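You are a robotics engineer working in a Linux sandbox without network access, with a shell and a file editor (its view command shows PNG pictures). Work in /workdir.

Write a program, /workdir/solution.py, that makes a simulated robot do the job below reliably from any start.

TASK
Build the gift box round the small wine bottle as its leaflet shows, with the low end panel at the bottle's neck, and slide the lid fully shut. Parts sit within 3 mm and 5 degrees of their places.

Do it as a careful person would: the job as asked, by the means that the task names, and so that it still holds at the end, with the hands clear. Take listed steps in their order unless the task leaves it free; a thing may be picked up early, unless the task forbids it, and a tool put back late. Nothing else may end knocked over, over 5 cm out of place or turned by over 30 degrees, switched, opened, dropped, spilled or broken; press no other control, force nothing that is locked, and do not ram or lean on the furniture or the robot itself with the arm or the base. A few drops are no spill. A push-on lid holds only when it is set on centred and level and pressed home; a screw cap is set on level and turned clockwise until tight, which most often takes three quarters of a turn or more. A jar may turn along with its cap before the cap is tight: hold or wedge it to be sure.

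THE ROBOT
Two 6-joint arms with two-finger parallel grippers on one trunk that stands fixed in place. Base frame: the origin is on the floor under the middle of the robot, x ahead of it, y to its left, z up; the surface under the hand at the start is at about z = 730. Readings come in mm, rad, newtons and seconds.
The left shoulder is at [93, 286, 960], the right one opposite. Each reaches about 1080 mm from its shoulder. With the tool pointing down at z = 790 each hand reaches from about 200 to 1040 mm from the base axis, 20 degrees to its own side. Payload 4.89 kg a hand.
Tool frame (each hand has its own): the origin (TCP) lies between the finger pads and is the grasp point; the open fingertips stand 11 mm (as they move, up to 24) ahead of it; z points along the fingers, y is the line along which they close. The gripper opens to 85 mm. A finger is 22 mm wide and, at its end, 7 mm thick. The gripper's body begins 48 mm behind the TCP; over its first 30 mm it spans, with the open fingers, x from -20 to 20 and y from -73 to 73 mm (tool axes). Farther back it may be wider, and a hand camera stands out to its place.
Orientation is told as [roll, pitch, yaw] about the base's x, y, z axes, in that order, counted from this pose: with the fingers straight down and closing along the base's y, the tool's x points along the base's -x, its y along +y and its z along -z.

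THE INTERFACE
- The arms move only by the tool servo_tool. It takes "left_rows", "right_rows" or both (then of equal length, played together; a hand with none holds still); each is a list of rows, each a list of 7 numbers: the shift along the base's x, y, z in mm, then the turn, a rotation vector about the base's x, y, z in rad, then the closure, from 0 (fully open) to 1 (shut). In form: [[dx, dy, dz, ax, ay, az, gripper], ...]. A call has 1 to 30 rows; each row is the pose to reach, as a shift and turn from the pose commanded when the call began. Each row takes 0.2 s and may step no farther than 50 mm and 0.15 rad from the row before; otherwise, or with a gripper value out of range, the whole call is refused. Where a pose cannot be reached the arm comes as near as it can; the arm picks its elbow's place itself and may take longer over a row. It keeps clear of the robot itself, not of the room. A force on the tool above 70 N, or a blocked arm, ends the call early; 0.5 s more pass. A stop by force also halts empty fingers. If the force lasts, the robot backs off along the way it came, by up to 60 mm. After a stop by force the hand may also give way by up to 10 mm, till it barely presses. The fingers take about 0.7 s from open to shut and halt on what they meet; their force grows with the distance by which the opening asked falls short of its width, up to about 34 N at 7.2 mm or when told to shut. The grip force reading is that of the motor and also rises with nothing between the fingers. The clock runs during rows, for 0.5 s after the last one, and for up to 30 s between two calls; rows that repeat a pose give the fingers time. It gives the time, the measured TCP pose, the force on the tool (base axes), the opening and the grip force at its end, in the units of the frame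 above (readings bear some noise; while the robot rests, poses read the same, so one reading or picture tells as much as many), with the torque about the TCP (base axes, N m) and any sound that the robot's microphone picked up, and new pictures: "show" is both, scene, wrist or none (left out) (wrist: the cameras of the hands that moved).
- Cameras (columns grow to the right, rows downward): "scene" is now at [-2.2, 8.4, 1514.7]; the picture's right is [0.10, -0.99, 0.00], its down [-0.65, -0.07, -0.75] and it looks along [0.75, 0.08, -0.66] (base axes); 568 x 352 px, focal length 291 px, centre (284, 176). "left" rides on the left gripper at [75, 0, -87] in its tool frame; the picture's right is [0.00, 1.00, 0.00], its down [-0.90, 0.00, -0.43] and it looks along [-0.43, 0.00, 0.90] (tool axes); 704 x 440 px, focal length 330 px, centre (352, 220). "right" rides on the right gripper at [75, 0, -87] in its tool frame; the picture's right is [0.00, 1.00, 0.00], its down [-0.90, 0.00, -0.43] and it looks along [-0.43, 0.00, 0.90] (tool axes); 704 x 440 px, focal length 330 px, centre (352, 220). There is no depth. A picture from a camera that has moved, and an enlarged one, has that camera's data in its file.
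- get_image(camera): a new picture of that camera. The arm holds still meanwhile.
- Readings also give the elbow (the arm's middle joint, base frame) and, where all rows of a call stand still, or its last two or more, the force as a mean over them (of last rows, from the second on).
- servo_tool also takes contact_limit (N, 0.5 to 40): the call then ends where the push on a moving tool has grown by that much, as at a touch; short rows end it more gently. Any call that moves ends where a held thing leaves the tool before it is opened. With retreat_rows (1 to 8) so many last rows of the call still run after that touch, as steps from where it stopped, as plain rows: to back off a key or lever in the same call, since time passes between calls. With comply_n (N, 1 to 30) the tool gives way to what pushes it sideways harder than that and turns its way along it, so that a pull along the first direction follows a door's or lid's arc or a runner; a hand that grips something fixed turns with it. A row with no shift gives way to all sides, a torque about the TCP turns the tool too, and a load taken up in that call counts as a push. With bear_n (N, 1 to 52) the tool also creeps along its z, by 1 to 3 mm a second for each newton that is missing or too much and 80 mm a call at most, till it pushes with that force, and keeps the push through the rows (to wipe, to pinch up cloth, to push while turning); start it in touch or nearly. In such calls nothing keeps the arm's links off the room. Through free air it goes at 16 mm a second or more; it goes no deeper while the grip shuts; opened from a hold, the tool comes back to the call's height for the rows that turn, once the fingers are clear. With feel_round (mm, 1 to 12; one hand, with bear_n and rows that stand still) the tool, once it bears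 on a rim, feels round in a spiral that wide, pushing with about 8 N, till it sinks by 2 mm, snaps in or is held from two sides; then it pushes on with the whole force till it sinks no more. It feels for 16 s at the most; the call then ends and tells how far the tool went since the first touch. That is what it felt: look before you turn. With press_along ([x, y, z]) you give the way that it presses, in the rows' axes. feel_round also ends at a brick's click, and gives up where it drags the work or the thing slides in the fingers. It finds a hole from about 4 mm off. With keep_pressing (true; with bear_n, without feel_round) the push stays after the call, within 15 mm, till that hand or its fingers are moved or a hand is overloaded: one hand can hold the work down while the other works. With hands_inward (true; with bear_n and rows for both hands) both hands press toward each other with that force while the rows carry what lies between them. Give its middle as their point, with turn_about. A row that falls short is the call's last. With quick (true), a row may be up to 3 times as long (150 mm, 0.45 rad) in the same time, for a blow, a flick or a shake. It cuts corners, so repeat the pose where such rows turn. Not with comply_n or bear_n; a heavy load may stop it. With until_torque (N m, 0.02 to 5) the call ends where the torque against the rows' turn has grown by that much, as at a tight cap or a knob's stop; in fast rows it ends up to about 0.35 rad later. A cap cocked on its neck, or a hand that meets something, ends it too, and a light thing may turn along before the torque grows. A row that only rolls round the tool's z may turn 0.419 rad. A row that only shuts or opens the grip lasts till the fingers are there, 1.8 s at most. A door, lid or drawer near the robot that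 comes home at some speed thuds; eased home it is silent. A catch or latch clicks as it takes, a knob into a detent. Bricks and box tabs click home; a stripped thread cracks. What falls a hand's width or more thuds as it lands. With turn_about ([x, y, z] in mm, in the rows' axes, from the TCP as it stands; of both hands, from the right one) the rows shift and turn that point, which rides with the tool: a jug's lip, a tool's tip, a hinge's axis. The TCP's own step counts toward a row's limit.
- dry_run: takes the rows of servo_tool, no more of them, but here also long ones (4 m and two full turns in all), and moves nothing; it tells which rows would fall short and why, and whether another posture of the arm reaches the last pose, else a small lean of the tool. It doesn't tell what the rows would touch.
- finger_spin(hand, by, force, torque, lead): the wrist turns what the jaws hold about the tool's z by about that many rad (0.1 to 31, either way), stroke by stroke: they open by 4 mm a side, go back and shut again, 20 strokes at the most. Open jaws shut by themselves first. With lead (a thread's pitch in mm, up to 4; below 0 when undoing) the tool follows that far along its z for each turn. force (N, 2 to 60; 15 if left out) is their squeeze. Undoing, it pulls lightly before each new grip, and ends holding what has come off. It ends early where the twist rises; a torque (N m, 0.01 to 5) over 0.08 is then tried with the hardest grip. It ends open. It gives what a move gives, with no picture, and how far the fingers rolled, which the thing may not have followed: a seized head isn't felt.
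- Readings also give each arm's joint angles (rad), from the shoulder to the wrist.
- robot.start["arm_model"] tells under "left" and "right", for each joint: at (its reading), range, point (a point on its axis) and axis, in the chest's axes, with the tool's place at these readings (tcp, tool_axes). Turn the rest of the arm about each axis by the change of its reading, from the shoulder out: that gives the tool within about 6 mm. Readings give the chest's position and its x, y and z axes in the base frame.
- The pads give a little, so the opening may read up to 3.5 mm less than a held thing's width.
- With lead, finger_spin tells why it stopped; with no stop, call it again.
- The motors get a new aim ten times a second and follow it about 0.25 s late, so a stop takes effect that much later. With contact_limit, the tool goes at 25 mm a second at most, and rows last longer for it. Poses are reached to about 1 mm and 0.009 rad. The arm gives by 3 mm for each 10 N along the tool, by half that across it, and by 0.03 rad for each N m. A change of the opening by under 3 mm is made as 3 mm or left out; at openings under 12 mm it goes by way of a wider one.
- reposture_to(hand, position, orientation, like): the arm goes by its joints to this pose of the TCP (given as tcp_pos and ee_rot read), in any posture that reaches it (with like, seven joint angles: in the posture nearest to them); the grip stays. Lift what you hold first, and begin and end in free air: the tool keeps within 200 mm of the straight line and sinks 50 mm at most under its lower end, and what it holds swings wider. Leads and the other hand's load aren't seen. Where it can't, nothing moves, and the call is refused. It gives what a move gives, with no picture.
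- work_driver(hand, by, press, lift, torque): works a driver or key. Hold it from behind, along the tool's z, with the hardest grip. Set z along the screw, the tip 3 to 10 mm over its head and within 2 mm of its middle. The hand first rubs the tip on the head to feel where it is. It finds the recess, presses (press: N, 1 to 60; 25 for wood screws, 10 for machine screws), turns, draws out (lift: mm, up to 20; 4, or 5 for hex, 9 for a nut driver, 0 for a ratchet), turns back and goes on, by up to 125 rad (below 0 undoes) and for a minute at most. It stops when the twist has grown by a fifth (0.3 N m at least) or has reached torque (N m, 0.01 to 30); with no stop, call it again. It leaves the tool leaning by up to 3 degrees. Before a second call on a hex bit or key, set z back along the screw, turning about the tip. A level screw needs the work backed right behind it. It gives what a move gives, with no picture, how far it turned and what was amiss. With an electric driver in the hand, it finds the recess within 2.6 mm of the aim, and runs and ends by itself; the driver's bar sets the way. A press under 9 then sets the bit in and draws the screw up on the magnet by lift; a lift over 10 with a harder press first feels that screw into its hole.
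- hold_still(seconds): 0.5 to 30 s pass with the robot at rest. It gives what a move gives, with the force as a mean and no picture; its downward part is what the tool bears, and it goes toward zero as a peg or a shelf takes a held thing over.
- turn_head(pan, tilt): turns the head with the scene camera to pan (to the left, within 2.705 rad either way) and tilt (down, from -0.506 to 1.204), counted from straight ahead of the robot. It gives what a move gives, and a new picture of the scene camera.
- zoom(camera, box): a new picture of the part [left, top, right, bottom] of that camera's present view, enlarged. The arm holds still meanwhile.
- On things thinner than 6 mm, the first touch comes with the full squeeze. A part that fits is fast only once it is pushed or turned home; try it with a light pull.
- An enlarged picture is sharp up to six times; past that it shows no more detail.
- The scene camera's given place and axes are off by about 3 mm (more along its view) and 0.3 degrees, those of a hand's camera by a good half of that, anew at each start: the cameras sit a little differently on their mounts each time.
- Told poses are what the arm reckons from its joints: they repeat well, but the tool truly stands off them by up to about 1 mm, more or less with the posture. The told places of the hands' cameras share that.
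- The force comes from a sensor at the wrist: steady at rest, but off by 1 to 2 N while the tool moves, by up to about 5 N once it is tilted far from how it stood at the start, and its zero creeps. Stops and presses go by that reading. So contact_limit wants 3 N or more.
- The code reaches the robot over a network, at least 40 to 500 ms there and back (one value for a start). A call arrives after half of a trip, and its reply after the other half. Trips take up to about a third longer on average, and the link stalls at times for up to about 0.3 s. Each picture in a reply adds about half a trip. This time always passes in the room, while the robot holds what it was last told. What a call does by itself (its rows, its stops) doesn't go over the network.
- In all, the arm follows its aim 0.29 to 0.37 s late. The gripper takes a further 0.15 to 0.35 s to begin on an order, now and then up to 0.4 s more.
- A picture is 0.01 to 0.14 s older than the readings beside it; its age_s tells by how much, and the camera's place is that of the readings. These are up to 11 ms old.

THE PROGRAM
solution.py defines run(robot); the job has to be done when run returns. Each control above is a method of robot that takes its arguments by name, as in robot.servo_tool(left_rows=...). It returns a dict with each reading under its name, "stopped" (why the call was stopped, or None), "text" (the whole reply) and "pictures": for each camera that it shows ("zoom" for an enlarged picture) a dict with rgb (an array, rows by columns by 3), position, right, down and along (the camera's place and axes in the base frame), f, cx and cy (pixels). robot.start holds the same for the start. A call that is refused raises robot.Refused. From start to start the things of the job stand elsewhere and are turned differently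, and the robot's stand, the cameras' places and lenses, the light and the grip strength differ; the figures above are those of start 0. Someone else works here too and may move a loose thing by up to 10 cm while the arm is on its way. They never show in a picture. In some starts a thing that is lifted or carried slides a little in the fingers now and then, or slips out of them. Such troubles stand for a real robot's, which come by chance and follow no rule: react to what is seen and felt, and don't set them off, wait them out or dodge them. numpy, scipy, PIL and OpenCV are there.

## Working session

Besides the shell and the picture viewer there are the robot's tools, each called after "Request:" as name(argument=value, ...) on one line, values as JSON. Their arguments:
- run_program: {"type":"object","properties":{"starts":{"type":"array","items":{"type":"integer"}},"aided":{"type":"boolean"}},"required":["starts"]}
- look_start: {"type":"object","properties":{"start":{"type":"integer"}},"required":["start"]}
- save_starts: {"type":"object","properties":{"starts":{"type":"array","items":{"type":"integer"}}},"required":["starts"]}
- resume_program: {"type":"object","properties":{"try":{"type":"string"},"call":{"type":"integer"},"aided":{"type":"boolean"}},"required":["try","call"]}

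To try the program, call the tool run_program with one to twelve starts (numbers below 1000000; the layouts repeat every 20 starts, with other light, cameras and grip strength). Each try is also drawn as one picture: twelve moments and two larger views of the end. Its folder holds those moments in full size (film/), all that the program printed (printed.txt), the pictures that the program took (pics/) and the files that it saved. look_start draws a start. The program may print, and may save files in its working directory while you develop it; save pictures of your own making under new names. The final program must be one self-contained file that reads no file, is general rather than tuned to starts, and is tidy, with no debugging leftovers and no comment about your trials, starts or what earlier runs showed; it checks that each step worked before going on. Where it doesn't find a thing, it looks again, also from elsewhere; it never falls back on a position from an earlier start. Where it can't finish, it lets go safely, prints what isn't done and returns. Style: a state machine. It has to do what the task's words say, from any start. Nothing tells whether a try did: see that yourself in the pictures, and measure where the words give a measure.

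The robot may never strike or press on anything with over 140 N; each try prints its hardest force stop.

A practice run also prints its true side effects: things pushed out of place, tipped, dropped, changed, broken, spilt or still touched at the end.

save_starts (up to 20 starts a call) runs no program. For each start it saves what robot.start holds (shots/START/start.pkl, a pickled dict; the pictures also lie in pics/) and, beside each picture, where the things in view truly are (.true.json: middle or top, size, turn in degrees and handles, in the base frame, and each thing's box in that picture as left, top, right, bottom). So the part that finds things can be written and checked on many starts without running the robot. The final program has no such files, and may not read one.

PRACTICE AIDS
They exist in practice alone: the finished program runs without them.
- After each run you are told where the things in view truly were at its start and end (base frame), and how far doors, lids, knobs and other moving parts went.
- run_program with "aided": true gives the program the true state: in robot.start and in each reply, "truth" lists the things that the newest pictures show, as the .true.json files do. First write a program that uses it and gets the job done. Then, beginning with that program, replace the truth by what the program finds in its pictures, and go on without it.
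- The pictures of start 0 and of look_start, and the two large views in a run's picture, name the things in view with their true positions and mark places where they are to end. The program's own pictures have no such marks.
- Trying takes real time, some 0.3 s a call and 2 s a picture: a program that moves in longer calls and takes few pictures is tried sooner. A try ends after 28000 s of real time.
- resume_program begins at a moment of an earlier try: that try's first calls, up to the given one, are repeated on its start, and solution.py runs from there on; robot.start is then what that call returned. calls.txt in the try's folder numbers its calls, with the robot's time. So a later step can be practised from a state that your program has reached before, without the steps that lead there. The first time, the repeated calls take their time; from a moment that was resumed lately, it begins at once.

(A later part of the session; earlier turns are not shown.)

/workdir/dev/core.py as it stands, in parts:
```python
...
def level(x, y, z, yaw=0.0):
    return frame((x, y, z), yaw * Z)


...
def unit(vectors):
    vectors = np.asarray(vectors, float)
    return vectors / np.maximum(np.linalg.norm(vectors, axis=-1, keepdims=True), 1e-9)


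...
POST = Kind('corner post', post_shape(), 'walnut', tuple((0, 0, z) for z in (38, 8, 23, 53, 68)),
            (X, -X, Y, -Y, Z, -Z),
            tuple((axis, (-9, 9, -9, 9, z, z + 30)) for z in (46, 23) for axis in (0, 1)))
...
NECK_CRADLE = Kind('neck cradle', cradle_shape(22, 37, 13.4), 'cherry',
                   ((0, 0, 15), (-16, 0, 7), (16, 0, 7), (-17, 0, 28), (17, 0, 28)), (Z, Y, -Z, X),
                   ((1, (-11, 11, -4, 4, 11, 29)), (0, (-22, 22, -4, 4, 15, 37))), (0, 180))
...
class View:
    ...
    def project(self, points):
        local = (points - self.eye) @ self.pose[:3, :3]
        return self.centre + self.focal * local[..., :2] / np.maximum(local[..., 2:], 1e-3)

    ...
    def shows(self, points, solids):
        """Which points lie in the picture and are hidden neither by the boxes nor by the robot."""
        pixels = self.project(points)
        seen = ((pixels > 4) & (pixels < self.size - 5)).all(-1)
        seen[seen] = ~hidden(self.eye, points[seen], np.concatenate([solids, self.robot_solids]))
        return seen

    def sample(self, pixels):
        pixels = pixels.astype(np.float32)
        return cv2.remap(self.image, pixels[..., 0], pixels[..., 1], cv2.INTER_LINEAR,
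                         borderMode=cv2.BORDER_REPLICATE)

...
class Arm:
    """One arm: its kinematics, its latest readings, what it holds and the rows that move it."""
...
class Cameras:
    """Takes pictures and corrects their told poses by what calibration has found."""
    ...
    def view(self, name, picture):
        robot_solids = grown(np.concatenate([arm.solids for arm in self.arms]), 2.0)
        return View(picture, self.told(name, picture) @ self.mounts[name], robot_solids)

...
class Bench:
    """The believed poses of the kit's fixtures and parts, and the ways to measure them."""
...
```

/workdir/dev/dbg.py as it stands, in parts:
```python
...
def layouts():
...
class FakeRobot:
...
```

```bash
cd /workdir/dev; cat src/e_bench.py src/f_planner.py
```

```text
# ---------------------------------------------------------------------------- what stands on the table

def find_kit(view):
    """The kit's rough pose, from the teal of its board as seen from above; None if it isn't seen."""
    cell, half = 5.0, 100
    xs, ys = np.arange(-200, 1800, cell), np.arange(-1200, 1200, cell)
    ground = np.stack([*np.meshgrid(xs, ys), np.full((len(ys), len(xs)), TABLE_HEIGHT + BOARD_TOP - TABLE_TOP)], -1)
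    teal = view.read(view.likeness('teal'), ground).astype(np.float32)
    offsets = np.stack(np.meshgrid(*[np.arange(-half, half + 1) * cell] * 2), -1)

    def covered(group, margin=0):
        return (np.abs(offsets[:, :, None] - group[:, 3, :2]) < group[:, 4, :2] + margin).all(-1).any(-1)

    laid_out = np.concatenate([FLOOR.solids, RACKS.solids])
    bare = covered(BOARD.solids) & ~covered(laid_out)
    pattern = (2.0 * bare - covered(BOARD.solids, 50)).astype(np.float32)
    best = (0.45 * bare.sum(), None)
    for yaw in np.arange(-180, 180, 2.0):
        turned = cv2.warpAffine(pattern, cv2.getRotationMatrix2D((half, half), -yaw, 1), pattern.shape)
        _, score, _, (i, j) = cv2.minMaxLoc(cv2.matchTemplate(teal, turned, cv2.TM_CCORR))
        if score > best[0]:
            best = (score, level(xs[i + half], ys[j + half], TABLE_HEIGHT - TABLE_TOP, yaw))
    return best[1]


def laid(shape, up):
    """The pose of a shape that rests on z = 0 with one of its own axes pointing up."""
    axis = np.cross(up, Z) if abs(up[2]) < 1 else X
    pose = frame(turn=angle_between(up, Z) * axis)
    return shifted(pose, -placed(pose, shape.corners)[:, 2].min() * Z)


class Bench:
    """The believed poses of the kit's fixtures and parts, and the ways to measure them."""

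    def __init__(self, kit):
        self.board, self.racks, self.floor = Body(BOARD, kit), Body(RACKS, kit), Body(FLOOR, kit)
        self.parts = [Part(kind, kit @ home) for kind, home in RACKED]
        self.missing = [(BOTTLE, placed(kit, (50, -450, 0))), (FOOT_CRADLE, placed(kit, (0, 300, 0)))]

    @property
    def bodies(self):
        return [self.board, self.racks, self.floor, *self.parts]

    @property
    def box(self):
        return [self.floor] + [part for part in self.parts if part.step is not None]

    def obstacles(self, *without):
        group = [body.solids for body in self.bodies if body not in without]
        group += [boxes((near[0] - 120, near[0] + 120, near[1] - 120, near[1] + 120, 0, TABLE_HEIGHT + 210))
                  for kind, near in self.missing if kind is BOTTLE]
        return np.concatenate(group + [placed_boxes(self.board.pose, TABLE_AND_LEAFLETS)])

    def seat(self, step, short=0.0):
        """The pose of a step's part in the box, or `short` mm before it gets there."""
        kind, seat = STEPS[step]
        return self.floor.pose @ shifted(seat, short * np.array(kind.way_out))

    def lose(self, part):
        """Notes that a part is no longer where it was believed to be."""
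        self.parts.remove(part)
        self.missing.append((part.kind, part.middle))

    def ground(self, points):
        """The height of the table, board, rack or floor under each point."""
        heights = np.full(len(points), self.board.pose[2, 3] + TABLE_TOP)
        for box in np.concatenate([self.board.solids, self.racks.solids, self.floor.solids]):
            over = (np.abs((points - box[3]) @ box[:2].T) < box[4, :2]).all(1)
            heights[over] = np.maximum(heights[over], box[3, 2] + box[4, 2])
        return heights

    def support(self, views, *bodies):
        return support(views, bodies, self.bodies)

    def measure_kit(self, views, reach, camera_spread=None):
        """Fits the whole kit as it was laid out, and with it the cameras' common error."""
        kit = Freedom(self.bodies, (20, 20, 1.5, 0, 0, 3), self.board.pose)
        features = [self.board, self.racks, self.floor, *(p for p in self.parts if p.kind is LID)]
        span, turn = (-reach, reach, reach / 8), (-reach / 8, reach / 8, reach / 32)
        search(views[:1], features, self.bodies, kit, grid(span, span, 0, 0, 0, turn), reach / 12)
        fit(views[:1], features, self.bodies, [kit], (4, 3))
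        if camera_spread:
            camera = Freedom(views, camera_spread)
            fit(views, [self.floor], self.bodies, [kit, camera], (14, 10, 7, 5, 3))
            fit(views, features, self.bodies, [kit, camera], (3, 2, 2))
            return camera.motion
        return None

    def measure_head(self, views):
        """The error of the head's camera, once the kit's pose is known."""
        camera = Freedom(views, (3, 3, 5, 0.3, 0.3, 0.3))
        span = (-0.9, 0.9, 0.06)
        search(views, self.bodies, self.bodies, camera, grid(0, 0, 0, span, span, 0), 1.5)
        fit(views, self.bodies, self.bodies, [camera], (5, 4, 3, 2, 2))
        return camera.motion

    def measure_loose(self, views, part, reach=10.0):
        """Fits a part that lies or stands near where it is believed to be; gives its support."""
        spread = (8, 8, 0.3, 0.7, 0.7, 8)
        freedom = Freedom([part], spread, level(*part.middle))
        for share in (1, 0.3):
            span, turn = (-reach * share, reach * share, reach * share / 8), (-9 * share, 9 * share, 1.5 * share)
            search(views, [part], self.bodies, freedom, grid(span, span, 0, 0, 0, turn), reach * share / 10)
        fit(views, [part], self.bodies, [freedom], (4, 3, 2, 2))
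        return self.support(views, part)

    def measure_box(self, views):
        """Fits the floor, which lies loose on the board, with all that is built on it."""
        x, y = self.floor.pose[:2, 3]
        self.floor.pose = level(x, y, self.board.pose[2, 3], heading(self.floor.pose[:3, 0]))
        for part in self.box[1:]:
            part.pose = self.seat(part.step)
        features = [body for body in self.box if body.shape is not BOTTLE.shape]
        box = Freedom(self.box, (4, 4, 0.5, 0.1, 0.1, 2), self.floor.pose)
        for reach in (4, 30):
            span, turn = (-reach, reach, min(2, reach / 8)), (-reach / 4, reach / 4, reach / 24)
            search(views, features, self.bodies, box, grid(span, span, 0, 0, 0, turn), reach / 20)
            head = Freedom(views[1:], (0.7, 0.7, 0.7, 0.01, 0.01, 0.05))
            fit(views, features, self.bodies, [box, head], (4, 3, 2))
            confirmed = self.support(views, *features)
            if confirmed > 0.5:
                break
        return confirmed

    def measure_held(self, views, arm):
        """Fits a held part, which can slide and turn between the pads; gives its support."""
        part = arm.load
        slip = Freedom([part], (8, 0.7, 8, 0.7, 8, 0.7), arm.pose @ frame(10 * Z))
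        for reach, turn in ((14, 14), (5, 5), (2, 2)):
            span = (-reach, reach, reach / 8)
            search(views, [part], self.bodies, slip, grid(span, 0, span, 0, (-turn, turn, turn / 8), 0), reach / 10)
        fit(views, [part], self.bodies, [slip], (4, 3, 2, 2))
        arm.carry(part)
        return self.support(views, part)

    def measure_offered(self, views, part):
        """Fits a part that the other hand holds out."""
        freedom = Freedom([part], (2, 2, 2, 1, 1, 1), level(*part.middle))
        span = (-4, 4, 0.5)
        search(views, [part], self.bodies, freedom, grid(span, span, span, 0, 0, 0))
        fit(views, [part], self.bodies, [freedom], (4, 3, 2, 2))
        return self.support(views, part)

    def measure_seated(self, views, part):
        """Fits a part that has been let go at its seat; gives its support."""
        freedom = Freedom([part], (2, 2, 3, 2, 2, 2), level(*part.middle))
        span = (-3, 3, 1)
        search(views, [part], self.bodies, freedom, grid(span, span, (-4, 8, 1), 0, 0, 0))
        fit(views, [part], self.bodies, [freedom], (4, 3, 2, 2))
        return self.support(views, part)

    def guesses(self, view, kind, count):
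        """The resting poses of a kind of part that best suit one picture's colours and edges."""
        colour = view.likeness(kind.material)
        pixels = np.argwhere(colour > 0.5)[:, ::-1]
        scale = view.focal / np.linalg.norm(view.on_plane(view.centre, self.board.pose[2, 3]) - view.eye)
        pixels = pixels[np.unique(pixels // max(1.0, 3 * scale), axis=0, return_index=True)[1]]
        maps = np.stack(view.edge_maps(max(1.0, 1.5 * scale)))
        found = []
        for up in kind.ups:
            rest = laid(kind.shape, up)
            anchor = placed(rest, kind.spots[0])
            places = self.places(view, pixels, anchor[2])
            for yaw in np.arange(0, 360, 5) if len(places) else ():
                pose = frame(turn=yaw * Z) @ shifted(rest, -anchor)
                spots = view.read(colour, places[:, None] + placed(pose, kind.spots)).mean(1)
                for group in clusters(np.nonzero(spots > 0.55)[0], places):
                    merit = spots[group] / 2 + outline_merit(view, maps, kind.shape, pose, places[group])
                    found.append((merit.max(), shifted(pose, places[group[merit.argmax()]])))
        found.sort(key=lambda item: -item[0])
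        chosen = []
        for _, pose in found:
            if len(chosen) < count and all(np.any(apart(pose, other) > np.array([12, 15])) for other in chosen):
                chosen.append(pose)
        return chosen

    def places(self, view, pixels, height):
        """Where pixels would be if they showed something this high above its ground, in the open."""
        places = []
        for ground in self.board.pose[2, 3] + np.array([TABLE_TOP, BOARD_TOP, -1, 0, 11]):
            points = view.on_plane(pixels, ground + height)
            local = placed(inverse(self.board.pose), points)
            on_table = (np.abs(local[:, 0] + 25) < 215) & (np.abs(local[:, 1]) < 720)
            places.append(points[on_table & (np.abs(self.ground(points) - ground) < 0.9)])
        places = np.concatenate(places)
        known = grown(np.concatenate([part.solids for part in self.parts]), 2.0)
        return places[view.shows(places, known)]

    def locate(self, views, kind):
        """Searches pictures for a loose part; gives it with its support, or (None, 0)."""
        best = (None, 0.0)
        for view in views:
            for pose in self.guesses(view, kind, 6):
                part = Part(kind, pose)
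                confirmed = self.measure_loose([view], part, 4.0)
                if confirmed > best[1]:
                    best = (part, confirmed)
        return best


def clusters(indices, places):
    """Splits indices into groups whose places lie in the same square of 100 mm."""
    squares = places[indices, :2] // 100 @ (1, 1000)
    return [indices[squares == square] for square in np.unique(squares)]


def outline_merit(view, maps, shape, pose, places):
    """How clearly a shape's edges show, for a pose shifted to each of some neighbouring places."""
    middle = places.mean(0)
    marks = shape.marks_for(placed(inverse(pose), view.eye - middle))
    marks = marks[::len(marks) // 60 + 1]
    points = placed(pose, marks[:, 0])
    along = view.project(middle + points + marks[:, 1] @ pose[:3, :3].T) - view.project(middle + points)
    directions = np.rint(np.arctan2(along[:, 0], -along[:, 1]) * 8 / np.pi).astype(int) % 8
    pixels = np.clip(np.rint(view.project(places[:, None] + points)).astype(int), 0, view.size - 1)
    return maps[directions, pixels[..., 1], pixels[..., 0]].mean(1)


# ---------------------------------------------------------------------------- planning grasps and ways

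STAND_OFF = 65.0
HOVER_GAP = 22.0
WAY_GAP = 12.0
TOUCH_GAP = 0.8


@dataclass(eq=False)
class Grasp:
    """A tool pose in the part's frame, the width between the pads, and how poor a hold it is."""
    pose: np.ndarray
    width: float
    cost: float


@dataclass
class Plan:
    """How an arm takes a part, which counts as turned about its z by `twin`."""
    cost: float
    part: Part
    arm: Arm
    grasp: Grasp
    twin: float
    opening: float
    direct: bool = True


@functools.lru_cache(None)
def grasps_of(kind):
    """All the ways to hold a part at its sites with enough of the pads on it."""
    grasps = []
    for rank, (axis, span) in enumerate(kind.sites):
        box = boxes(span)[0]
        middle, half, closing = box[3], box[4], np.eye(3)[axis]
        width = 2 * half[axis]
        steps = [np.arange(0.5 - h, h) if k != axis else [0.0] for k, h in enumerate(half)]
        face = np.array(list(itertools.product(*steps)))
        for angle, bite in itertools.product(np.arange(0, 360, 7.5), (12, 9, 6, 3, 2)):
            ahead = placed(frame(turn=angle * closing), np.roll(closing, 1))
            across = np.cross(closing, ahead)
            area = np.sum((np.abs(face @ across) < 11) & (face @ ahead < bite))
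            tcp = middle + (bite - fingertip(width)) * ahead
            cost = 0.7 * rank + 7 * (1 - area / min(len(face), 500)) + abs(bite - 9) / 20
            for sign in (1, -1) if area >= 90 else ():
                grasps.append(Grasp(from_axes(sign * across, sign * closing, ahead, tcp), width, cost))
    return [grasp for grasp in grasps if clearance(
        placed_boxes(grasp.pose, palm_solids(round(grasp.width))), kind.shape.solids) > 1]


def lean_cost(pose):
    lean = np.degrees(np.arccos(np.clip(-pose[2, 2], -1, 1)))
    return lean / 20 + (lean / 45) ** 2 if lean < 70 else np.inf


def hand_solids(opening):
    return np.concatenate([finger_solids(round(opening)), grown(palm_solids(round(opening)), 2.0)])


class Planner:
    """Chooses grasps, viewpoints and ways that the arms can reach without touching anything."""

    def __init__(self, bench, arms):
        self.bench, self.arms = bench, arms

    def gap(self, arm, pose, opening, obstacles, load=None):
        """The room left round an arm at a tool pose; minus infinity where it can't get."""
        posture = arm.posture(pose)
        if posture is None:
            return -np.inf
        hand = hand_solids(opening) if load is None else np.concatenate([hand_solids(opening), load])
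        return clearance(np.concatenate([placed_boxes(pose, hand), grown(posture.links, 10.0)]), obstacles)

    def rate(self, arm, grasp, poses, obstacles):
        """The cost of working at these tool poses, and how wide the fingers can open at the first."""
        postures = [arm.posture(pose) for pose in poses]
        if None in postures or any(self.gap(arm, p, grasp.width, obstacles) < TOUCH_GAP for p in poses):
            return np.inf, None
        spare, spin = min(p.spare_reach for p in postures), max(abs(p.spin) for p in postures)
        cost = max(0, 45 - spare) / 12 + max(0, spin - 100) / 40 + max(0, -arm.side * poses[0][1, 3]) / 150
        for wider, penalty in ((20, 0), (10, 0.7)):
            opening = min(FULL_OPENING, grasp.width + wider)
            if all(self.gap(arm, pose, opening, obstacles) >= TOUCH_GAP for pose in poses[:2]):
                return cost + penalty, opening
        return np.inf, None

    def rate_pick(self, arm, grasp, pose, obstacles):
        tool = pose @ grasp.pose
        return self.rate(arm, grasp, [tool, backed(tool, STAND_OFF), shifted(tool, 30 * Z)], obstacles)

    def rate_place(self, arm, grasp, step, obstacles):
        entry = STEPS[step][0].entries[0]
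        tools = [self.bench.seat(step, short) @ grasp.pose for short in (0, entry / 2, entry + HOVER_GAP)]
        return self.rate(arm, grasp, [tools[0], backed(tools[0], 25), *tools[1:]], obstacles)

    def picks(self, part, seat=None):
        """The ways to take a part as (least cost, twin, grasp), the most promising first."""
        options = []
        for twin in part.kind.twins:
            pose = part.pose @ level(0, 0, 0, twin)
            for grasp in grasps_of(part.kind):
                cost = grasp.cost + lean_cost(pose @ grasp.pose)
                options.append((cost if seat is None else cost + lean_cost(seat @ grasp.pose), twin, grasp))
        return sorted((option for option in options if option[0] < np.inf), key=lambda option: option[0])

    def plan(self, part, step):
        """The best way for one hand to bring a part to its seat; None if there is none."""
        obstacles, best = self.bench.obstacles(part), None
        for least, twin, grasp in self.picks(part, self.bench.seat(step)):
            if best and least > best.cost - 0.3:
                break
            for arm in self.arms:
                cost, opening = self.rate_pick(arm, grasp, part.pose @ level(0, 0, 0, twin), obstacles)
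                if cost < np.inf:
                    cost += least + self.rate_place(arm, grasp, step, obstacles)[0]
                if cost < (best.cost if best else np.inf):
                    best = Plan(cost, part, arm, grasp, twin, opening)
        return best

    def plan_fetch(self, part, step):
        """A way to take a part so that the other hand can take it over; None if there is none."""
        obstacles, tried = self.bench.obstacles(part), []
        for least, twin, grasp in self.picks(part):
            for arm in self.arms:
                if any(arm is other and np.all(apart(grasp.pose, pose) < np.array([10, 20])) for other, pose in tried):
                    continue
                cost, opening = self.rate_pick(arm, grasp, part.pose @ level(0, 0, 0, twin), obstacles)
                if cost < 4:
                    tried.append((arm, grasp.pose))
                    if self.plan_meeting(part, step, arm, grasp.pose, grasp.width):
                        return Plan(least + cost, part, arm, grasp, twin, opening, direct=False)
        return None

    def plan_meeting(self, part, step, giver, held, width):
        """Where a hand, at pose `held` in the part's frame, offers the part, and how the other takes it."""
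        taker = next(arm for arm in self.arms if arm is not giver)
        obstacles, seat = self.bench.obstacles(part), self.bench.seat(step)
        giving = placed_boxes(held, np.concatenate([hand_solids(width), hand_solids(min(FULL_OPENING, width + 14))]))
        options = [(grasp.cost + lean_cost(seat @ grasp.pose), grasp) for grasp in grasps_of(part.kind)]
        for cost, grasp in sorted(options, key=lambda option: option[0]):
            wide = min(FULL_OPENING, grasp.width + 20)
            if cost == np.inf or angle_between(held[:3, 2], grasp.pose[:3, 2]) < 55 or min(
                    clearance(placed_boxes(grasp.pose, hand_solids(w)), giving) for w in (wide, grasp.width)) < 2.5:
                continue
            if self.rate_place(taker, grasp, step, obstacles)[0] == np.inf:
                continue
            for pose in self.meeting_poses(part, giver, held, grasp.pose):
                tools = [(giver, pose @ held), (taker, pose @ grasp.pose)]
                gaps = [self.gap(arm, backed(tool, back), FULL_OPENING, obstacles)
                        for arm, tool in tools for back in (0, STAND_OFF)]
                if min(gaps) > 20 and clearance(placed_boxes(pose, part.shape.solids), obstacles) > 25 and \
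                        clearance(*(arm.posture(tool).links for arm, tool in tools)) > 50:
                    return pose @ held, Plan(cost, part, taker, grasp, 0, wide)
        return None

    def meeting_poses(self, part, giver, held, taken):
        """Poses of a part over the board's front in which each hand comes from its own side."""
        down, across = unit(held[:3, 2] + taken[:3, 2]), unit(held[:3, 2] - taken[:3, 2])
        own = from_axes(across, down, np.cross(across, down), part.shape.middle)
        for height, tip, yaw in itertools.product((110, 160), (0, 25), (0, 30, -30)):
            place = (min(self.bench.board.pose[0, 3] - 130, 640), 0, self.bench.board.pose[2, 3] + height)
            upright = from_axes(-giver.side * Y, -Z, giver.side * X, (0, 0, 0))
            yield level(*place, yaw) @ frame(turn=-tip * Y) @ upright @ inverse(own)

    def surroundings(self, arm):
        """What an arm has to keep clear of as things stand, and its load in the tool's frame."""
        others = [grown(other.solids, 0.0 if other.load or arm.load else 25.0) for other in self.arms if other is not arm]
        load = placed_boxes(arm.hold, arm.load.shape.solids) if arm.load else None
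        return np.concatenate([self.bench.obstacles(arm.load), *others]), load

    def way(self, arm, goal):
        """Rows to a tool pose: straight, or else up, across and down. None if no way is free."""
        obstacles, load = self.surroundings(arm)

        def gap(pose):
            return self.gap(arm, pose, arm.opening, obstacles, load)

        def is_free(poses, margin):
            return all(gap(pose) >= margin for pose in poses[::-1])

        def pulled(pose, by):
            return shifted(pose, by * unit((arm.base - pose[:3, 3]) * (1, 1, 0)))

        @functools.lru_cache(None)
        def vias(end, height):
            pose = (arm.pose, goal)[end]
            places = [pulled(shifted(pose, (height - pose[2, 3]) * Z), by) for by in (0, 40, 90, 160)]
            return [via for via in places if gap(via) >= WAY_GAP and is_free(between(pose, via, 15.0), margins[end])]

        margins = [min(WAY_GAP, gap(pose) - 1) for pose in (arm.pose, goal)]
        if margins[1] < -1:
            return None
        straight = between(arm.pose, goal, 20.0)
        if is_free(straight, WAY_GAP if len(straight) > 2 else min(margins)):
            return between(arm.pose, goal)
        top = max(arm.pose[2, 3], goal[2, 3])
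        for bow, turns, rise in itertools.product((0, 130), (0, 1, -1), (0, 30, 60, 100, 150, 220, -40)):
            for first, last in itertools.product(vias(0, top + rise)[:2], vias(1, top + rise)[:2]):
                across = between(first, last, 25.0, turns)
                across = [pulled(pose, bow * np.sin(np.pi * (k + 1) / len(across))) for k, pose in enumerate(across)]
                if is_free(across, WAY_GAP):
                    across = [row for a, b in zip([first] + across, across) for row in between(a, b, 40.0)]
                    return between(arm.pose, first) + across + between(last, goal)
        return None

    def viewpoints(self, arm, target, distance, yaws=(0, 45, -45, 90, -90), leans=(0, 15, 30, 45)):
        """Tool poses from which a hand sees a point, the steepest first.

        Yaw counts from the arm's own direction, and the hand leans back towards its shoulder.
        """
        outward = unit((target - arm.base) * (1, 1, 0))
        in_tool = placed(HAND_CAMERA, distance * unit((0, -0.15, 1)))
        obstacles, _ = self.surroundings(arm)
        scenery = self.bench.obstacles()
        for lean, yaw in itertools.product(leans, yaws):
            turn = frame(turn=lean * np.cross(outward, Z)) @ level(0, 0, 0, heading(outward) + yaw) @ TOOL_DOWN
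            pose = shifted(turn, target - placed(turn, in_tool))
            eye = placed(pose, HAND_CAMERA[:3, 3])
            in_sight = not hidden(eye, target[None] + 0.1 * (eye - target), scenery)[0]
            if in_sight and self.gap(arm, pose, FULL_OPENING, obstacles) > 20:
                yield pose
```

```bash
cd /workdir/dev; cat src/g_job.py logged.py dbg.py build.sh
```

```text
# ---------------------------------------------------------------------------- the job

SEEN = 0.5
MOST_SETBACKS = 8


class Job:
    """A state machine: each state is a method that does its work and returns the next state."""

    def __init__(self, robot):
        self.arms = [Arm(robot, 'left'), Arm(robot, 'right')]
        self.cameras = Cameras(robot, self.arms)
        self.bench = self.planner = self.plan = None
        self.step = 0
        self.short = 0.0
        self.setbacks = [0] * (len(STEPS) + 1)

    def run(self):
        state = self.survey
        while state:
            try:
                state = state()
            except Setback as setback:
                print('Setback:', setback)
                self.setbacks[self.step] += 1
                state = self.recover if self.setbacks[self.step] <= MOST_SETBACKS else None

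    # ------------------------------------------------------------------------ shared moves

    def other(self, arm):
        return self.arms[arm is self.arms[0]]

    def parking(self, arm):
        return level(*(arm.base + (470, arm.side * 230, 110)), arm.side * 25) @ TOOL_DOWN

    def check_load(self, arm):
        """Raises a setback if the fingers have lost what they held."""
        if arm.load and arm.opening < self.plan.grasp.width - 4:
            part = arm.load
            arm.carry(None)
            self.bench.lose(part)
            raise Setback('the %s has slipped out of the fingers' % part.kind.name)

    def travel(self, arm, goal):
        rows = self.planner.way(arm, goal)
        if rows is None:
            raise Setback('no way is free for the %s arm' % arm.name)
        stopped = arm.follow(rows)
        self.check_load(arm)
        if stopped:
            raise Setback(stopped)

    def park(self, arm):
        if apart(arm.pose, self.parking(arm))[0] > 5:
            self.travel(arm, self.parking(arm))

    def withdraw(self, arm, most=STAND_OFF):
        """Draws an empty hand back along its fingers, as far as there is room."""
        obstacles = self.bench.obstacles()
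        for back in (most, 45, 25):
            if self.planner.gap(arm, backed(arm.pose, back), arm.opening, obstacles) > 0:
                break
        arm.line(backed(arm.pose, back), 12.0)

    def look(self, arm, target, distance, **choices):
        """A hand's picture of a point, from the first viewpoint that it can get to."""
        for pose in self.planner.viewpoints(arm, target, distance, **choices):
            if self.planner.way(arm, pose):
                self.travel(arm, pose)
                return [self.cameras.hand(arm)]
        return []

    def look_at_box(self, arm):
        """Pictures of the box and the part at work, from its hand and from the head."""
        points = np.concatenate([self.bench.floor.corners, self.plan.part.corners])
        views = [self.cameras.hand(arm), self.cameras.scene(points)]
        if self.bench.measure_box(views) < SEEN:
            raise Setback('the box is not where it was')
        return views

    def look_over_table(self):
        corners_of = [[(-200, y - 230, TABLE_TOP), (150, y + 230, 170)] for y in (0, -450, 400)]
        return [self.cameras.scene(placed(self.bench.board.pose, points)) for points in corners_of]

    def find_missing(self, views, least):
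        for kind, near in list(self.bench.missing):
            part, confirmed = self.bench.locate(views, kind)
            if confirmed > least:
                self.bench.parts.append(part)
                self.bench.missing = [item for item in self.bench.missing if item[1] is not near]

    # ------------------------------------------------------------------------ states

    def survey(self):
        """Moves the hands aside and finds the kit with the head's camera."""
        for arm in self.arms:
            above = shifted(arm.pose, (self.parking(arm)[2, 3] - arm.pose[2, 3]) * Z)
            arm.follow(between(arm.pose, above) + between(above, self.parking(arm), 45.0))
        for pan, tilt in ((0.0, 0.75), (0.5, 0.75), (-0.5, 0.75), (0.0, 1.1)):
            self.cameras.turn_head(pan, tilt)
            kit = find_kit(self.cameras.overview)
            if kit is not None:
                self.bench = Bench(kit)
                self.planner = Planner(self.bench, self.arms)
                return self.calibrate
        raise Setback('the kit is not to be seen')

    def calibrate(self):
        """Finds each camera's error on its mount, from pictures of the kit."""
        bench, cameras = self.bench, self.cameras
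        overview = self.look_over_table()
        bench.measure_kit(overview, 24.0)
        places = []
        for arm in self.arms:
            middle = bench.board.pose[:3, 3]
            views = self.look(arm, middle, 270)
            views += self.look(arm, middle, 270, yaws=(75, 60)) + self.look(arm, middle, 270, yaws=(-75, -60))
            views += self.look(arm, middle + arm.side * 150 * Y, 340, leans=(15, 30, 45))
            self.park(arm)
            cameras.mounts[arm.name] = bench.measure_kit(views, 12.0, (3, 3, 4, 0.4, 0.4, 0.4))
            if bench.support(views, bench.floor) < 0.7:
                raise Setback('the floor is not clear in the pictures')
            places.append(bench.board.pose[:3, 3])
        cameras.shifts['left'] = places[1] - places[0]
        cameras.mounts['scene'] = bench.measure_head(overview)
        self.find_missing(overview, 0.6)
        return self.choose

    def choose(self):
        """Takes up the first step of the leaflet that isn't done, and plans it."""
        built = {part.step for part in self.bench.parts}
        self.step = min(set(range(len(STEPS) + 1)) - built)
        if self.bench.missing:
            return self.search
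        if self.step == len(STEPS):
            return self.finish
        kind = STEPS[self.step][0]
        parts = [part for part in self.bench.parts if part.kind is kind and part.step is None]
        for make_plan in (self.planner.plan, self.planner.plan_fetch):
            plans = [plan for plan in (make_plan(part, self.step) for part in parts) if plan]
            if plans:
                self.plan = min(plans, key=lambda plan: plan.cost)
                self.plan.part.pose = self.plan.part.pose @ level(0, 0, 0, self.plan.twin)
                self.park(self.other(self.plan.arm))
                return self.approach
        raise Setback('no grasp suits the %s' % kind.name)

    def search(self):
        """Looks for a missing part, first with the head, then with the hands from above."""
        kind, near = self.bench.missing[0]
        count = len(self.bench.missing)
        for arm in self.arms:
            self.park(arm)
        self.find_missing([self.cameras.scene(near * (1, 1, 0) + [(-150, -150, 730), (150, 150, 900)])], 0.6)
        spots = placed(self.bench.board.pose, list(itertools.product((-110, 100), range(-500, 501, 200), (0,))))
        for spot in sorted(spots, key=lambda spot: np.linalg.norm(spot - near)):
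            if len(self.bench.missing) < count:
                return self.choose
            arm = min(self.arms, key=lambda arm: np.linalg.norm(arm.base - spot))
            self.park(self.other(arm))
            self.find_missing(self.look(arm, spot, 330), 0.6)
        raise Setback('the %s is not to be found' % kind.name)

    def approach(self):
        """Brings the open hand before the part and looks where exactly it is now."""
        plan, arm, part = self.plan, self.plan.arm, self.plan.part
        arm.asked = plan.opening
        self.travel(arm, backed(part.pose @ plan.grasp.pose, STAND_OFF))
        views, expected = [self.cameras.hand(arm)], part.pose
        if self.other(arm).load:
            self.bench.measure_offered(views, part)
        elif self.bench.measure_loose(views, part) < SEEN:
            part.pose = expected
            self.bench.lose(part)
            self.find_missing(views, 0.6)
            return self.choose
        distance, angle = apart(expected, part.pose)
        return self.grip if distance < 8 and angle < 8 or self.other(arm).load else self.choose

    def grip(self):
        """Feels its way to the part, shuts the fingers and checks their opening."""
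        plan, arm, part = self.plan, self.plan.arm, self.plan.part
        tool = part.pose @ plan.grasp.pose
        near = backed(tool, 6)
        arm.follow(between(arm.pose, backed(tool, 45), 10.0) + between(backed(tool, 45), near, 5.0)
                   + between(near, tool, 2.0), contact_limit=8)
        if apart(arm.pose, tool)[0] < 3:
            arm.set_opening(0)
            if abs(arm.opening + 1 - plan.grasp.width) < 3:
                part.pose = tool @ inverse(plan.grasp.pose)
                arm.carry(part)
                return self.take_over if self.other(arm).load else self.lift
            arm.set_opening(plan.opening)
        self.withdraw(arm)
        raise Setback('the fingers have missed the %s' % part.kind.name)

    def lift(self):
        """Draws the part straight up, till it is clear of its neighbours."""
        arm = self.plan.arm
        obstacles, load = self.planner.surroundings(arm)
        height = 30
        while height < 110 and self.planner.gap(arm, shifted(arm.pose, height * Z), arm.opening, obstacles, load) < WAY_GAP \
                and arm.posture(shifted(arm.pose, (height + 10) * Z)):
            height += 10
        stopped = arm.line(shifted(arm.pose, height * Z), 5.0, contact_limit=15)
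        self.check_load(arm)
        if stopped:
            raise Setback('the %s does not come free' % arm.load.kind.name)
        return self.carry if self.plan.direct else self.offer

    def offer(self):
        """Holds the part out to the other hand, which can take it as the box needs."""
        arm, part = self.plan.arm, self.plan.part
        for _ in range(2):
            meeting = self.planner.plan_meeting(part, self.step, arm, inverse(arm.hold), self.plan.grasp.width)
            if meeting is None:
                raise Setback('the hands cannot pass the %s' % part.kind.name)
            self.travel(arm, meeting[0])
            believed = part.pose
            self.bench.measure_held([self.cameras.hand(arm), self.cameras.scene(part.corners)], arm)
            if np.all(apart(believed, part.pose) < np.array([2.5, 5])):
                break
        self.plan = meeting[1]
        return self.approach

    def take_over(self):
        giver = self.other(self.plan.arm)
        giver.carry(None)
        giver.set_opening(giver.opening + 14)
        self.withdraw(giver)
        self.park(giver)
        return self.carry

    def carry(self):
        """Brings the part to a short way before where it enters the box."""
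        arm = self.plan.arm
        self.short = self.plan.part.kind.entries[0] + HOVER_GAP
        self.travel(arm, self.bench.seat(self.step, self.short) @ inverse(arm.hold))
        return self.align

    def align(self):
        """Measures the box and the part in the fingers, and lines the one up with the other."""
        arm, part = self.plan.arm, self.plan.part
        for _ in range(3):
            if self.bench.measure_held(self.look_at_box(arm), arm) < SEEN - 0.1:
                raise Setback('the %s is not clear in the pictures' % part.kind.name)
            goal = self.bench.seat(self.step, self.short) @ inverse(arm.hold)
            distance, angle = apart(arm.pose, goal)
            arm.line(goal, 5.0, contact_limit=6)
            self.check_load(arm)
            if distance < 4 and angle < 2.5:
                break
        return self.insert

    def insert(self):
        """Moves the part in, slowly wherever it meets the box anew, and stops at any resistance."""
        arm, kind = self.plan.arm, self.plan.part.kind
        pauses = [short for short in (kind.entries[0] - 35, 25) if 20 < short < self.short - 5 and kind is LID]
        end = pauses[0] if pauses else -0.4
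        shorts = [self.short]
        while shorts[-1] > end:
            slow = any(-4 < shorts[-1] - entry < 8 for entry in (*kind.entries, 0))
            shorts.append(max(end, shorts[-1] - (2 if slow else 5)))
        stopped = arm.follow([self.bench.seat(self.step, short) @ inverse(arm.hold) for short in shorts[1:]],
                             contact_limit=4 if kind is LID else 7)
        self.check_load(arm)
        self.short = (arm.load.middle - placed(self.bench.seat(self.step), kind.shape.middle)) @ (
            self.bench.floor.pose[:3, :3] @ kind.way_out)
        if self.short < 2:
            return self.release
        if not stopped:
            return self.align
        raise Setback('the %s sticks %.0f mm before its seat' % (kind.name, self.short))

    def release(self):
        arm = self.plan.arm
        wider = 20 if self.plan.part.kind is BOTTLE else 10
        arm.carry(None)
        arm.set_opening(self.plan.grasp.width + wider)
        self.withdraw(arm)
        return self.inspect

    def inspect(self):
        """Checks that the part sits at its seat."""
        part = self.plan.part
        confirmed = self.bench.measure_seated(self.look_at_box(self.plan.arm), part)
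        seat = self.bench.seat(self.step)
        distance = np.linalg.norm(part.middle - placed(seat, part.shape.middle))
        if confirmed < SEEN - 0.1 or distance > 2.4 or apart(part.pose, seat)[1] > 4:
            raise Setback('the %s does not sit right' % part.kind.name)
        part.step, part.pose = self.step, seat
        return self.choose

    def recover(self):
        """Goes on from a setback: a held part is drawn back and lined up anew."""
        if self.bench is None:
            return self.survey
        arm = self.plan.arm if self.plan else None
        if arm and arm.load:
            kind = arm.load.kind
            back = kind.entries[0] + HOVER_GAP - self.short
            arm.line(shifted(arm.pose, back * self.bench.floor.pose[:3, :3] @ kind.way_out), 5.0, contact_limit=10)
            self.check_load(arm)
            self.short += back
            return self.align
        return self.choose

    def finish(self):
        for arm in self.arms:
            self.park(arm)
        print('The gift box is built and its lid is shut.')


def run(robot):
    Job(robot).run()
"""dev only: logs states and measurements, saves overlays and checkpoints"""
import sys,pickle,time,os,copy; sys.path.insert(0,'/workdir/dev')
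import core
from dbg import *
np.set_printoptions(precision=1,suppress=True,linewidth=200)
LOG=[];N=[0]
def log(*a):
    with open('log.txt','a') as f: print(*a,file=f)
class Tap:
    def __init__(s,r): s.r=r;s.start=r.start;s.Refused=r.Refused;s.n=0;s.t=0;s.truth=None
    def __getattr__(s,k):
        f=getattr(s.r,k)
        def g(**kw):
            out=f(**kw);s.n+=1;s.t=out.get('t',s.t)
            if out.get('truth'): s.truth=out['truth']
            if out.get('stopped') or 'heard' in out['text'] or 'out of reach' in out['text']:
                log('   !',s.n,str(out.get('stopped'))[:70],[l[:80] for l in out['text'].split('\n') if 'heard' in l or 'reach' in l])
            if 'contact_limit' in kw:
                a='left' if 'left_rows' in kw else 'right';log('     f',np.array(out[a+'_ft_force']),np.array(out[a+'_wrist_torque'])*100)
            return out
        return g
def keep(tag,views,bodies,bench):
    N[0]+=1
    ims=[]
    for v in views:
        c=around(v,bodies[:1],25);sc=min(3,max(1,420/max(c[2]-c[0],c[3]-c[1],1)))
        ims.append(overlay(v,bodies,bench.bodies,sc,c,1.5))
    try: sheet(ims,f'm{N[0]:03d}_{tag}.jpg',sum(i.shape[1]+4 for i in ims))
    except Exception as e: log('sheet',e)
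def dump(tag,views,args,bench):
    vs=[]
    for v in views:
        w=copy.copy(v);w.image=cv2.imencode('.png',np.clip(v.image+.5,0,255).astype(np.uint8))[1];vs.append(w)
    B=[(b.kind.name if hasattr(b,'kind') else None,b.pose,getattr(b,'step',None)) for b in bench.bodies]
    pickle.dump((vs,B,args),open(f'm{N[0]+1:03d}_{tag}.pkl','wb'))
def wrap(name,pick):
    f=getattr(Bench,name)
    def g(self,views,*a,**k):
        if getattr(self,'quiet',0): return f(self,views,*a,**k)
        body=pick(self,*a);before=body.pose;mid=body.middle
        dump(name[8:],views,(self.bodies.index(body) if body in self.bodies else None,a[0].pose if name=='measure_held' else None),self) if name!='measure_box' else None
        t=time.time();r=f(self,views,*a,**k)
        sup=[round(self.support([v],body),2) for v in views]
        if name!='measure_box': keep(name[8:],views,[body]+[b for b in self.box if b is not body],self)
        log('  ',N[0],name[8:],'d',body.middle-mid,turn_between(before,body.pose),'sup',sup,round(r,2) if np.isscalar(r) else vec(r)*[1,1,1,10,10,10] if r is not None else '','at',body.middle,f'{time.time()-t:.1f}s')
        return r
    setattr(Bench,name,g)
for n,p in (('measure_kit',lambda s,*a:s.floor),('measure_head',lambda s,*a:s.floor),('measure_box',lambda s:s.floor),('measure_loose',lambda s,p,*a:p),('measure_seated',lambda s,p:p),('measure_offered',lambda s,p:p),('measure_held',lambda s,a:a.load)): wrap(n,p)
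_loc=Bench.locate
def locate(self,views,kind,*a):
    dump('locate',views,kind.name,self)
    self.quiet=1;t=time.time();r=_loc(self,views,kind,*a);self.quiet=0
    if r[0]: keep('locate',views,[r[0]],self)
    else: N[0]+=1
    log('  ',N[0],'locate',kind.name,r[0] and (r[0].middle,r[0].pose[:3,2],heading(r[0].pose[:3,0]).round()),round(r[1],2),f'{time.time()-t:.1f}s');return r
Bench.locate=locate
STATES='survey calibrate choose search approach grip lift offer take_over carry align insert release inspect recover finish review give_up put_down nudge'.split()
def run(robot,stop=None):
    tap=Tap(robot);job=Job(tap);t0=time.time()
    def w(n):
        f=getattr(job,n)
        def g():
            if stop and stop(job,n): return None
            log(f'{n} step {job.step} call {tap.n} t {tap.t:.0f} real {time.time()-t0:.0f}')
            try: r=f()
            except Setback as e: log('  SETBACK',e);raise
            if n=='choose' and r.__name__=='approach':
                p=job.plan;log('   plan',p.part.kind.name,p.arm.name,'cost',round(p.cost,1),p.grasp.pose[:3,3],p.grasp.pose[:3,2],'w',p.grasp.width,p.opening,p.direct)
            if n=='insert': log('   short',round(job.short,1))
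            if n=='grip': log('   opening',job.plan.arm.opening)
            if n=='inspect': pass
            return r
        g.__name__=n;setattr(job,n,g)
    for n in STATES:
        if hasattr(job,n): w(n)
    job.run();print('setbacks',job.setbacks,'real',round(time.time()-t0))
import cv2,numpy as np
from core import *
def overlay(view,bodies,scenery,scale=2,crop=None,gain=1.0):
    im=np.clip(view.image*gain,0,255).astype(np.uint8)[:,:,::-1]
    im=cv2.resize(im,None,fx=scale,fy=scale,interpolation=cv2.INTER_CUBIC)
    for t in traces_of([view],bodies,scenery) if bodies else []:
        t.match(2);m=t.misses()
        for p,s,e in zip(t.pixels,t.strength,m):
            c=(0,255,0) if s>0 and abs(e)<1.3 else (0,0,255)
            q=((p+0.5)*scale-0.5).round().astype(int)
            cv2.circle(im,tuple(map(int,q)),1 if scale>=1.5 else 0,c,-1)
    if crop is not None:
        x0,y0,x1,y1=(np.array(crop)*scale).astype(int);im=im[max(y0,0):y1,max(x0,0):x1]
    return im
def around(view,bodies,pad=15):
    px=view.project(np.concatenate([b.corners for b in bodies]))
    return [*np.clip(px.min(0)-pad,0,view.size),*np.clip(px.max(0)+pad,0,view.size)]
def sheet(ims,name,width=1500):
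    rows=[];row=[];w=0
    for im in ims:
        if im.size==0: continue
        if im.shape[1]>width: im=cv2.resize(im,None,fx=width/im.shape[1],fy=width/im.shape[1],interpolation=cv2.INTER_AREA)[:,:width]
        if w+im.shape[1]>width: rows.append(row);row=[];w=0
        row.append(im);w+=im.shape[1]+4
    rows.append(row)
    H=sum(max(i.shape[0] for i in r)+4 for r in rows)
    M=np.zeros((H,width,3),np.uint8);y=0
    for r in rows:
        x=0
        for i in r: M[y:y+i.shape[0],x:x+i.shape[1]]=i;x+=i.shape[1]+4
        y+=max(i.shape[0] for i in r)+4
    cv2.imwrite(name,M)
def vec(pose): return np.r_[pose[:3,3],Rotation.from_matrix(pose[:3,:3]).as_rotvec(degrees=True)]
def layouts():
    import re
    L={};s=None
    for line in open('/workdir/tab.txt'):
        if line.startswith('---'): s=int(line.split()[1]);L[s]={};continue
        m=re.match(r'\s+([a-z ]+?)\s+\[(.*?)\] \[(.*?)\] (\S+) (\S+)',line)
        if m: L[s][m.group(1)]=(np.array(eval(m.group(2))),float(m.group(4)),float(m.group(5)))
    for s in L: L[s]['K']=L[s]['small sliding lid'][0]+[20,286,-13]
    return L
class FakeRobot:
    def __init__(s,n):
        import pickle
        s.start=pickle.load(open(f'/workdir/shots/{n}/start.pkl','rb'))
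#!/bin/bash
cat /workdir/dev/src/[a-z]_*.py > /workdir/dev/core.py
```

```bash
cd /workdir/runs/013_start1; python -c "
import cv2,numpy as np
ims=[cv2.imread(f) for f in ['m008_held.jpg','m012_held.jpg','m014_seated.jpg']]
print([i.shape for i in ims])
W=max(i.shape[1] for i in ims)
cv2.imwrite('/tmp/a.png',np.vstack([np.pad(i,((0,4),(0,W-i.shape[1]),(0,0))) for i in ims]))"; cat calls.txt | sed -n 28,45p
```

```text
[(424, 513, 3), (424, 456, 3), (424, 479, 3)]
28 72.7 s servo_tool
29 74.9 s servo_tool
30 82.2 s servo_tool
31 82.4 s get_image
32 82.6 s zoom
33 84.3 s servo_tool
34 87.4 s servo_tool
35 89.7 s servo_tool
36 89.8 s get_image
37 90.1 s zoom
38 91.7 s servo_tool
39 94.9 s servo_tool
40 96.8 s servo_tool
41 99.0 s servo_tool
42 99.2 s get_image
43 99.5 s zoom
44 104.6 s servo_tool
45 109.1 s servo_tool
```

View /tmp/a.png

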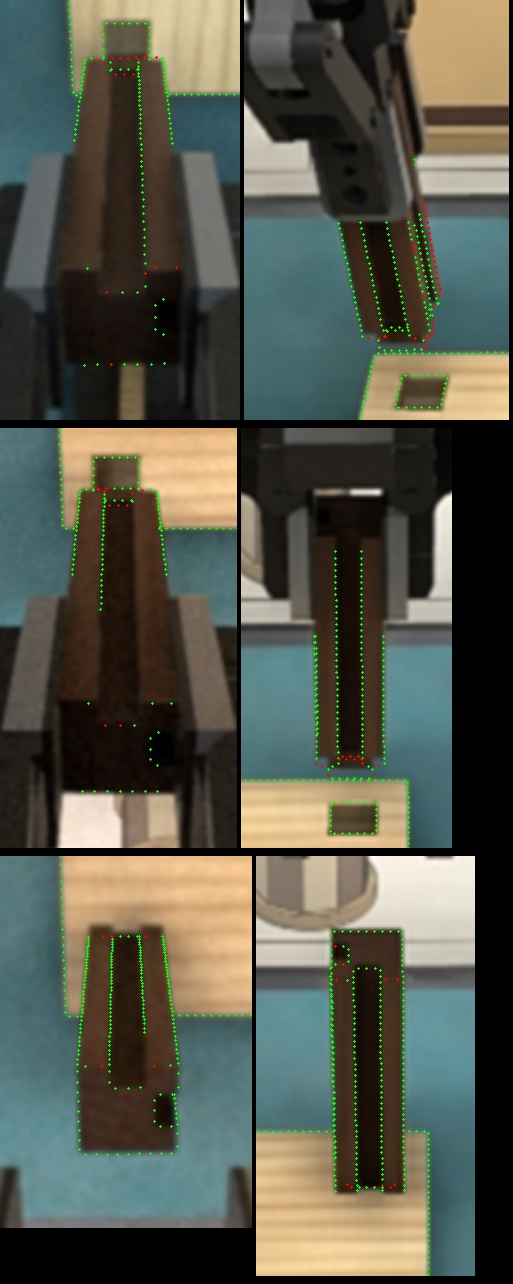

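```bash
cd /workdir/dev; bash build.sh; cat > t7.py <<'E'
from dbg import *
np.set_printoptions(precision=2,suppress=True,linewidth=200)
L=layouts()
import collections
S=collections.defaultdict(list)
def facepts(body,eye):
    P=[]
    for b in body.solids:
        for k in range(3):
            for s in (-1,1):
                n=s*b[k]
                c=b[3]+n*b[4,k]
                if unit(eye-c)@n<0.25: continue
                i,j=[a for a in range(3) if a!=k]
                if min(b[4,i],b[4,j])<4: continue
                for u in np.linspace(-1,1,5):
                    for v in np.linspace(-1,1,5):
                        P.append((c+u*(b[4,i]-3.5)*b[i]+v*(b[4,j]-3.5)*b[j],abs(n[2])>.7))
    return P
for s in range(20):
    r=FakeRobot(s);arms=[Arm(r,'left'),Arm(r,'right')];cams=Cameras(r,arms)
    bench=Bench(level(*L[s]['K']))
    sol=np.concatenate([b.solids for b in bench.bodies])
    for name in ('scene','left','right'):
        v=cams.view(name,r.start['pictures'][name]);row=[]
        for mat,bodies in (('floor',[bench.floor]),('teal',[bench.board]),('walnut',[p for p in bench.parts if p.kind is POST]),('cherry',[p for p in bench.parts if p.kind is NECK_CRADLE]),('pine',[p for p in bench.parts if p.kind.material=='pine'])):
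            for top in (True,False):
                P=[p for b in bodies for p,t in facepts(b,v.eye) if t==top]
                if not P: continue
                P=np.array(P);P=P[v.shows(P,sol)]
                if len(P)<4: continue
                c=np.median(v.sample(v.project(P)[None])[0],0)
                lg=np.log(c+5);S[mat,top,name=='scene'].append((lg[0]-lg[1],lg[2]-lg[1],lg[1]))
for k in sorted(S):
    a=np.array(S[k]);print(k,len(a),'med',np.median(a,0),'p5',np.percentile(a,5,0),'p95',np.percentile(a,95,0))
E
python t7.py; grep -A16 -- '--- 1$' ../tab.txt | head -20; ls ../runs/013_start1/pics | head -50
```

```text
('cherry', False, False) 18 med [ 0.51 -0.42  3.81] p5 [ 0.34 -0.56  3.59] p95 [ 0.61 -0.16  4.22]
('cherry', False, True) 20 med [ 0.39 -0.28  3.94] p5 [ 0.24 -0.35  3.73] p95 [ 0.49 -0.15  4.09]
('cherry', True, False) 21 med [ 0.49 -0.39  4.65] p5 [ 0.41 -0.45  4.18] p95 [ 0.54 -0.28  4.75]
('cherry', True, True) 20 med [ 0.4  -0.24  4.28] p5 [ 0.3  -0.39  3.81] p95 [ 0.5  -0.12  4.45]
('floor', False, False) 38 med [ 0.03 -0.19  4.5 ] p5 [-0.12 -0.3   4.16] p95 [ 0.16 -0.06  4.79]
('floor', False, True) 20 med [-0.02 -0.15  4.77] p5 [-0.23 -0.24  4.41] p95 [ 0.05 -0.03  5.14]
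('floor', True, False) 40 med [ 0.13 -0.26  5.25] p5 [ 0.07 -0.32  5.01] p95 [ 0.19 -0.17  5.4 ]
('floor', True, True) 20 med [ 0.1  -0.25  5.25] p5 [ 0.05 -0.28  4.98] p95 [ 0.14 -0.18  5.42]
('pine', False, False) 40 med [ 0.22 -0.3   4.18] p5 [ 0.12 -0.37  3.81] p95 [ 0.32 -0.19  4.63]
('pine', False, True) 20 med [ 0.16 -0.26  4.57] p5 [ 0.08 -0.34  4.36] p95 [ 0.22 -0.19  4.77]
('pine', True, False) 40 med [ 0.23 -0.2   4.51] p5 [ 0.07 -0.34  4.01] p95 [ 0.35 -0.04  5.16]
('pine', True, True) 20 med [ 0.12 -0.2   4.79] p5 [ 0.01 -0.32  4.63] p95 [0.18 0.01 5.01]
('teal', False, False) 9 med [ 0.02 -0.06  4.52] p5 [-0.09 -0.14  4.39] p95 [ 0.06 -0.01  4.66]
('teal', False, True) 20 med [-0.06 -0.02  4.59] p5 [-0.22 -0.09  4.41] p95 [0.06 0.04 4.78]
('teal', True, False) 40 med [-0.29  0.03  4.76] p5 [-0.4  -0.07  4.57] p95 [-0.14  0.1   4.98]
('teal', True, True) 20 med [-0.22  0.    4.79] p5 [-0.29 -0.05  4.6 ] p95 [-0.14  0.07  5.01]
('walnut', False, False) 22 med [ 0.27 -0.25  3.81] p5 [ 0.21 -0.35  3.44] p95 [ 0.33 -0.15  3.96]
('walnut', False, True) 20 med [ 0.13 -0.18  3.96] p5 [-0.03 -0.24  3.8 ] p95 [ 0.24 -0.08  4.3 ]
('walnut', True, False) 20 med [ 0.23 -0.13  4.29] p5 [ 0.15 -0.18  4.03] p95 [ 0.29 -0.04  4.48]
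('walnut', True, True) 20 med [ 0.13 -0.13  4.5 ] p5 [ 0.09 -0.21  4.03] p95 [ 0.23 -0.05  5.  ]
000_left.json
000_left.png
000_right.json
000_right.png
000_scene.json
000_scene.png
004_scene.json
004_scene.png
005_zoom.json
005_zoom.png
006_zoom.json
006_zoom.png
007_zoom.json
007_zoom.png
010_left.json
010_left.png
012_left.json
012_left.png
015_left.json
015_left.png
017_left.json
017_left.png
022_right.json
022_right.png
024_right.json
024_right.png
027_right.json
027_right.png
029_right.json
029_right.png
034_left.json
034_left.png
041_left.json
041_left.png
042_zoom.json
042_zoom.png
047_left.json
047_left.png
048_zoom.json
048_zoom.png
054_left.json
054_left.png
055_zoom.json
055_zoom.png
059_right.json
059_right.png
066_right.json
066_right.png
067_zoom.json
067_zoom.png
```

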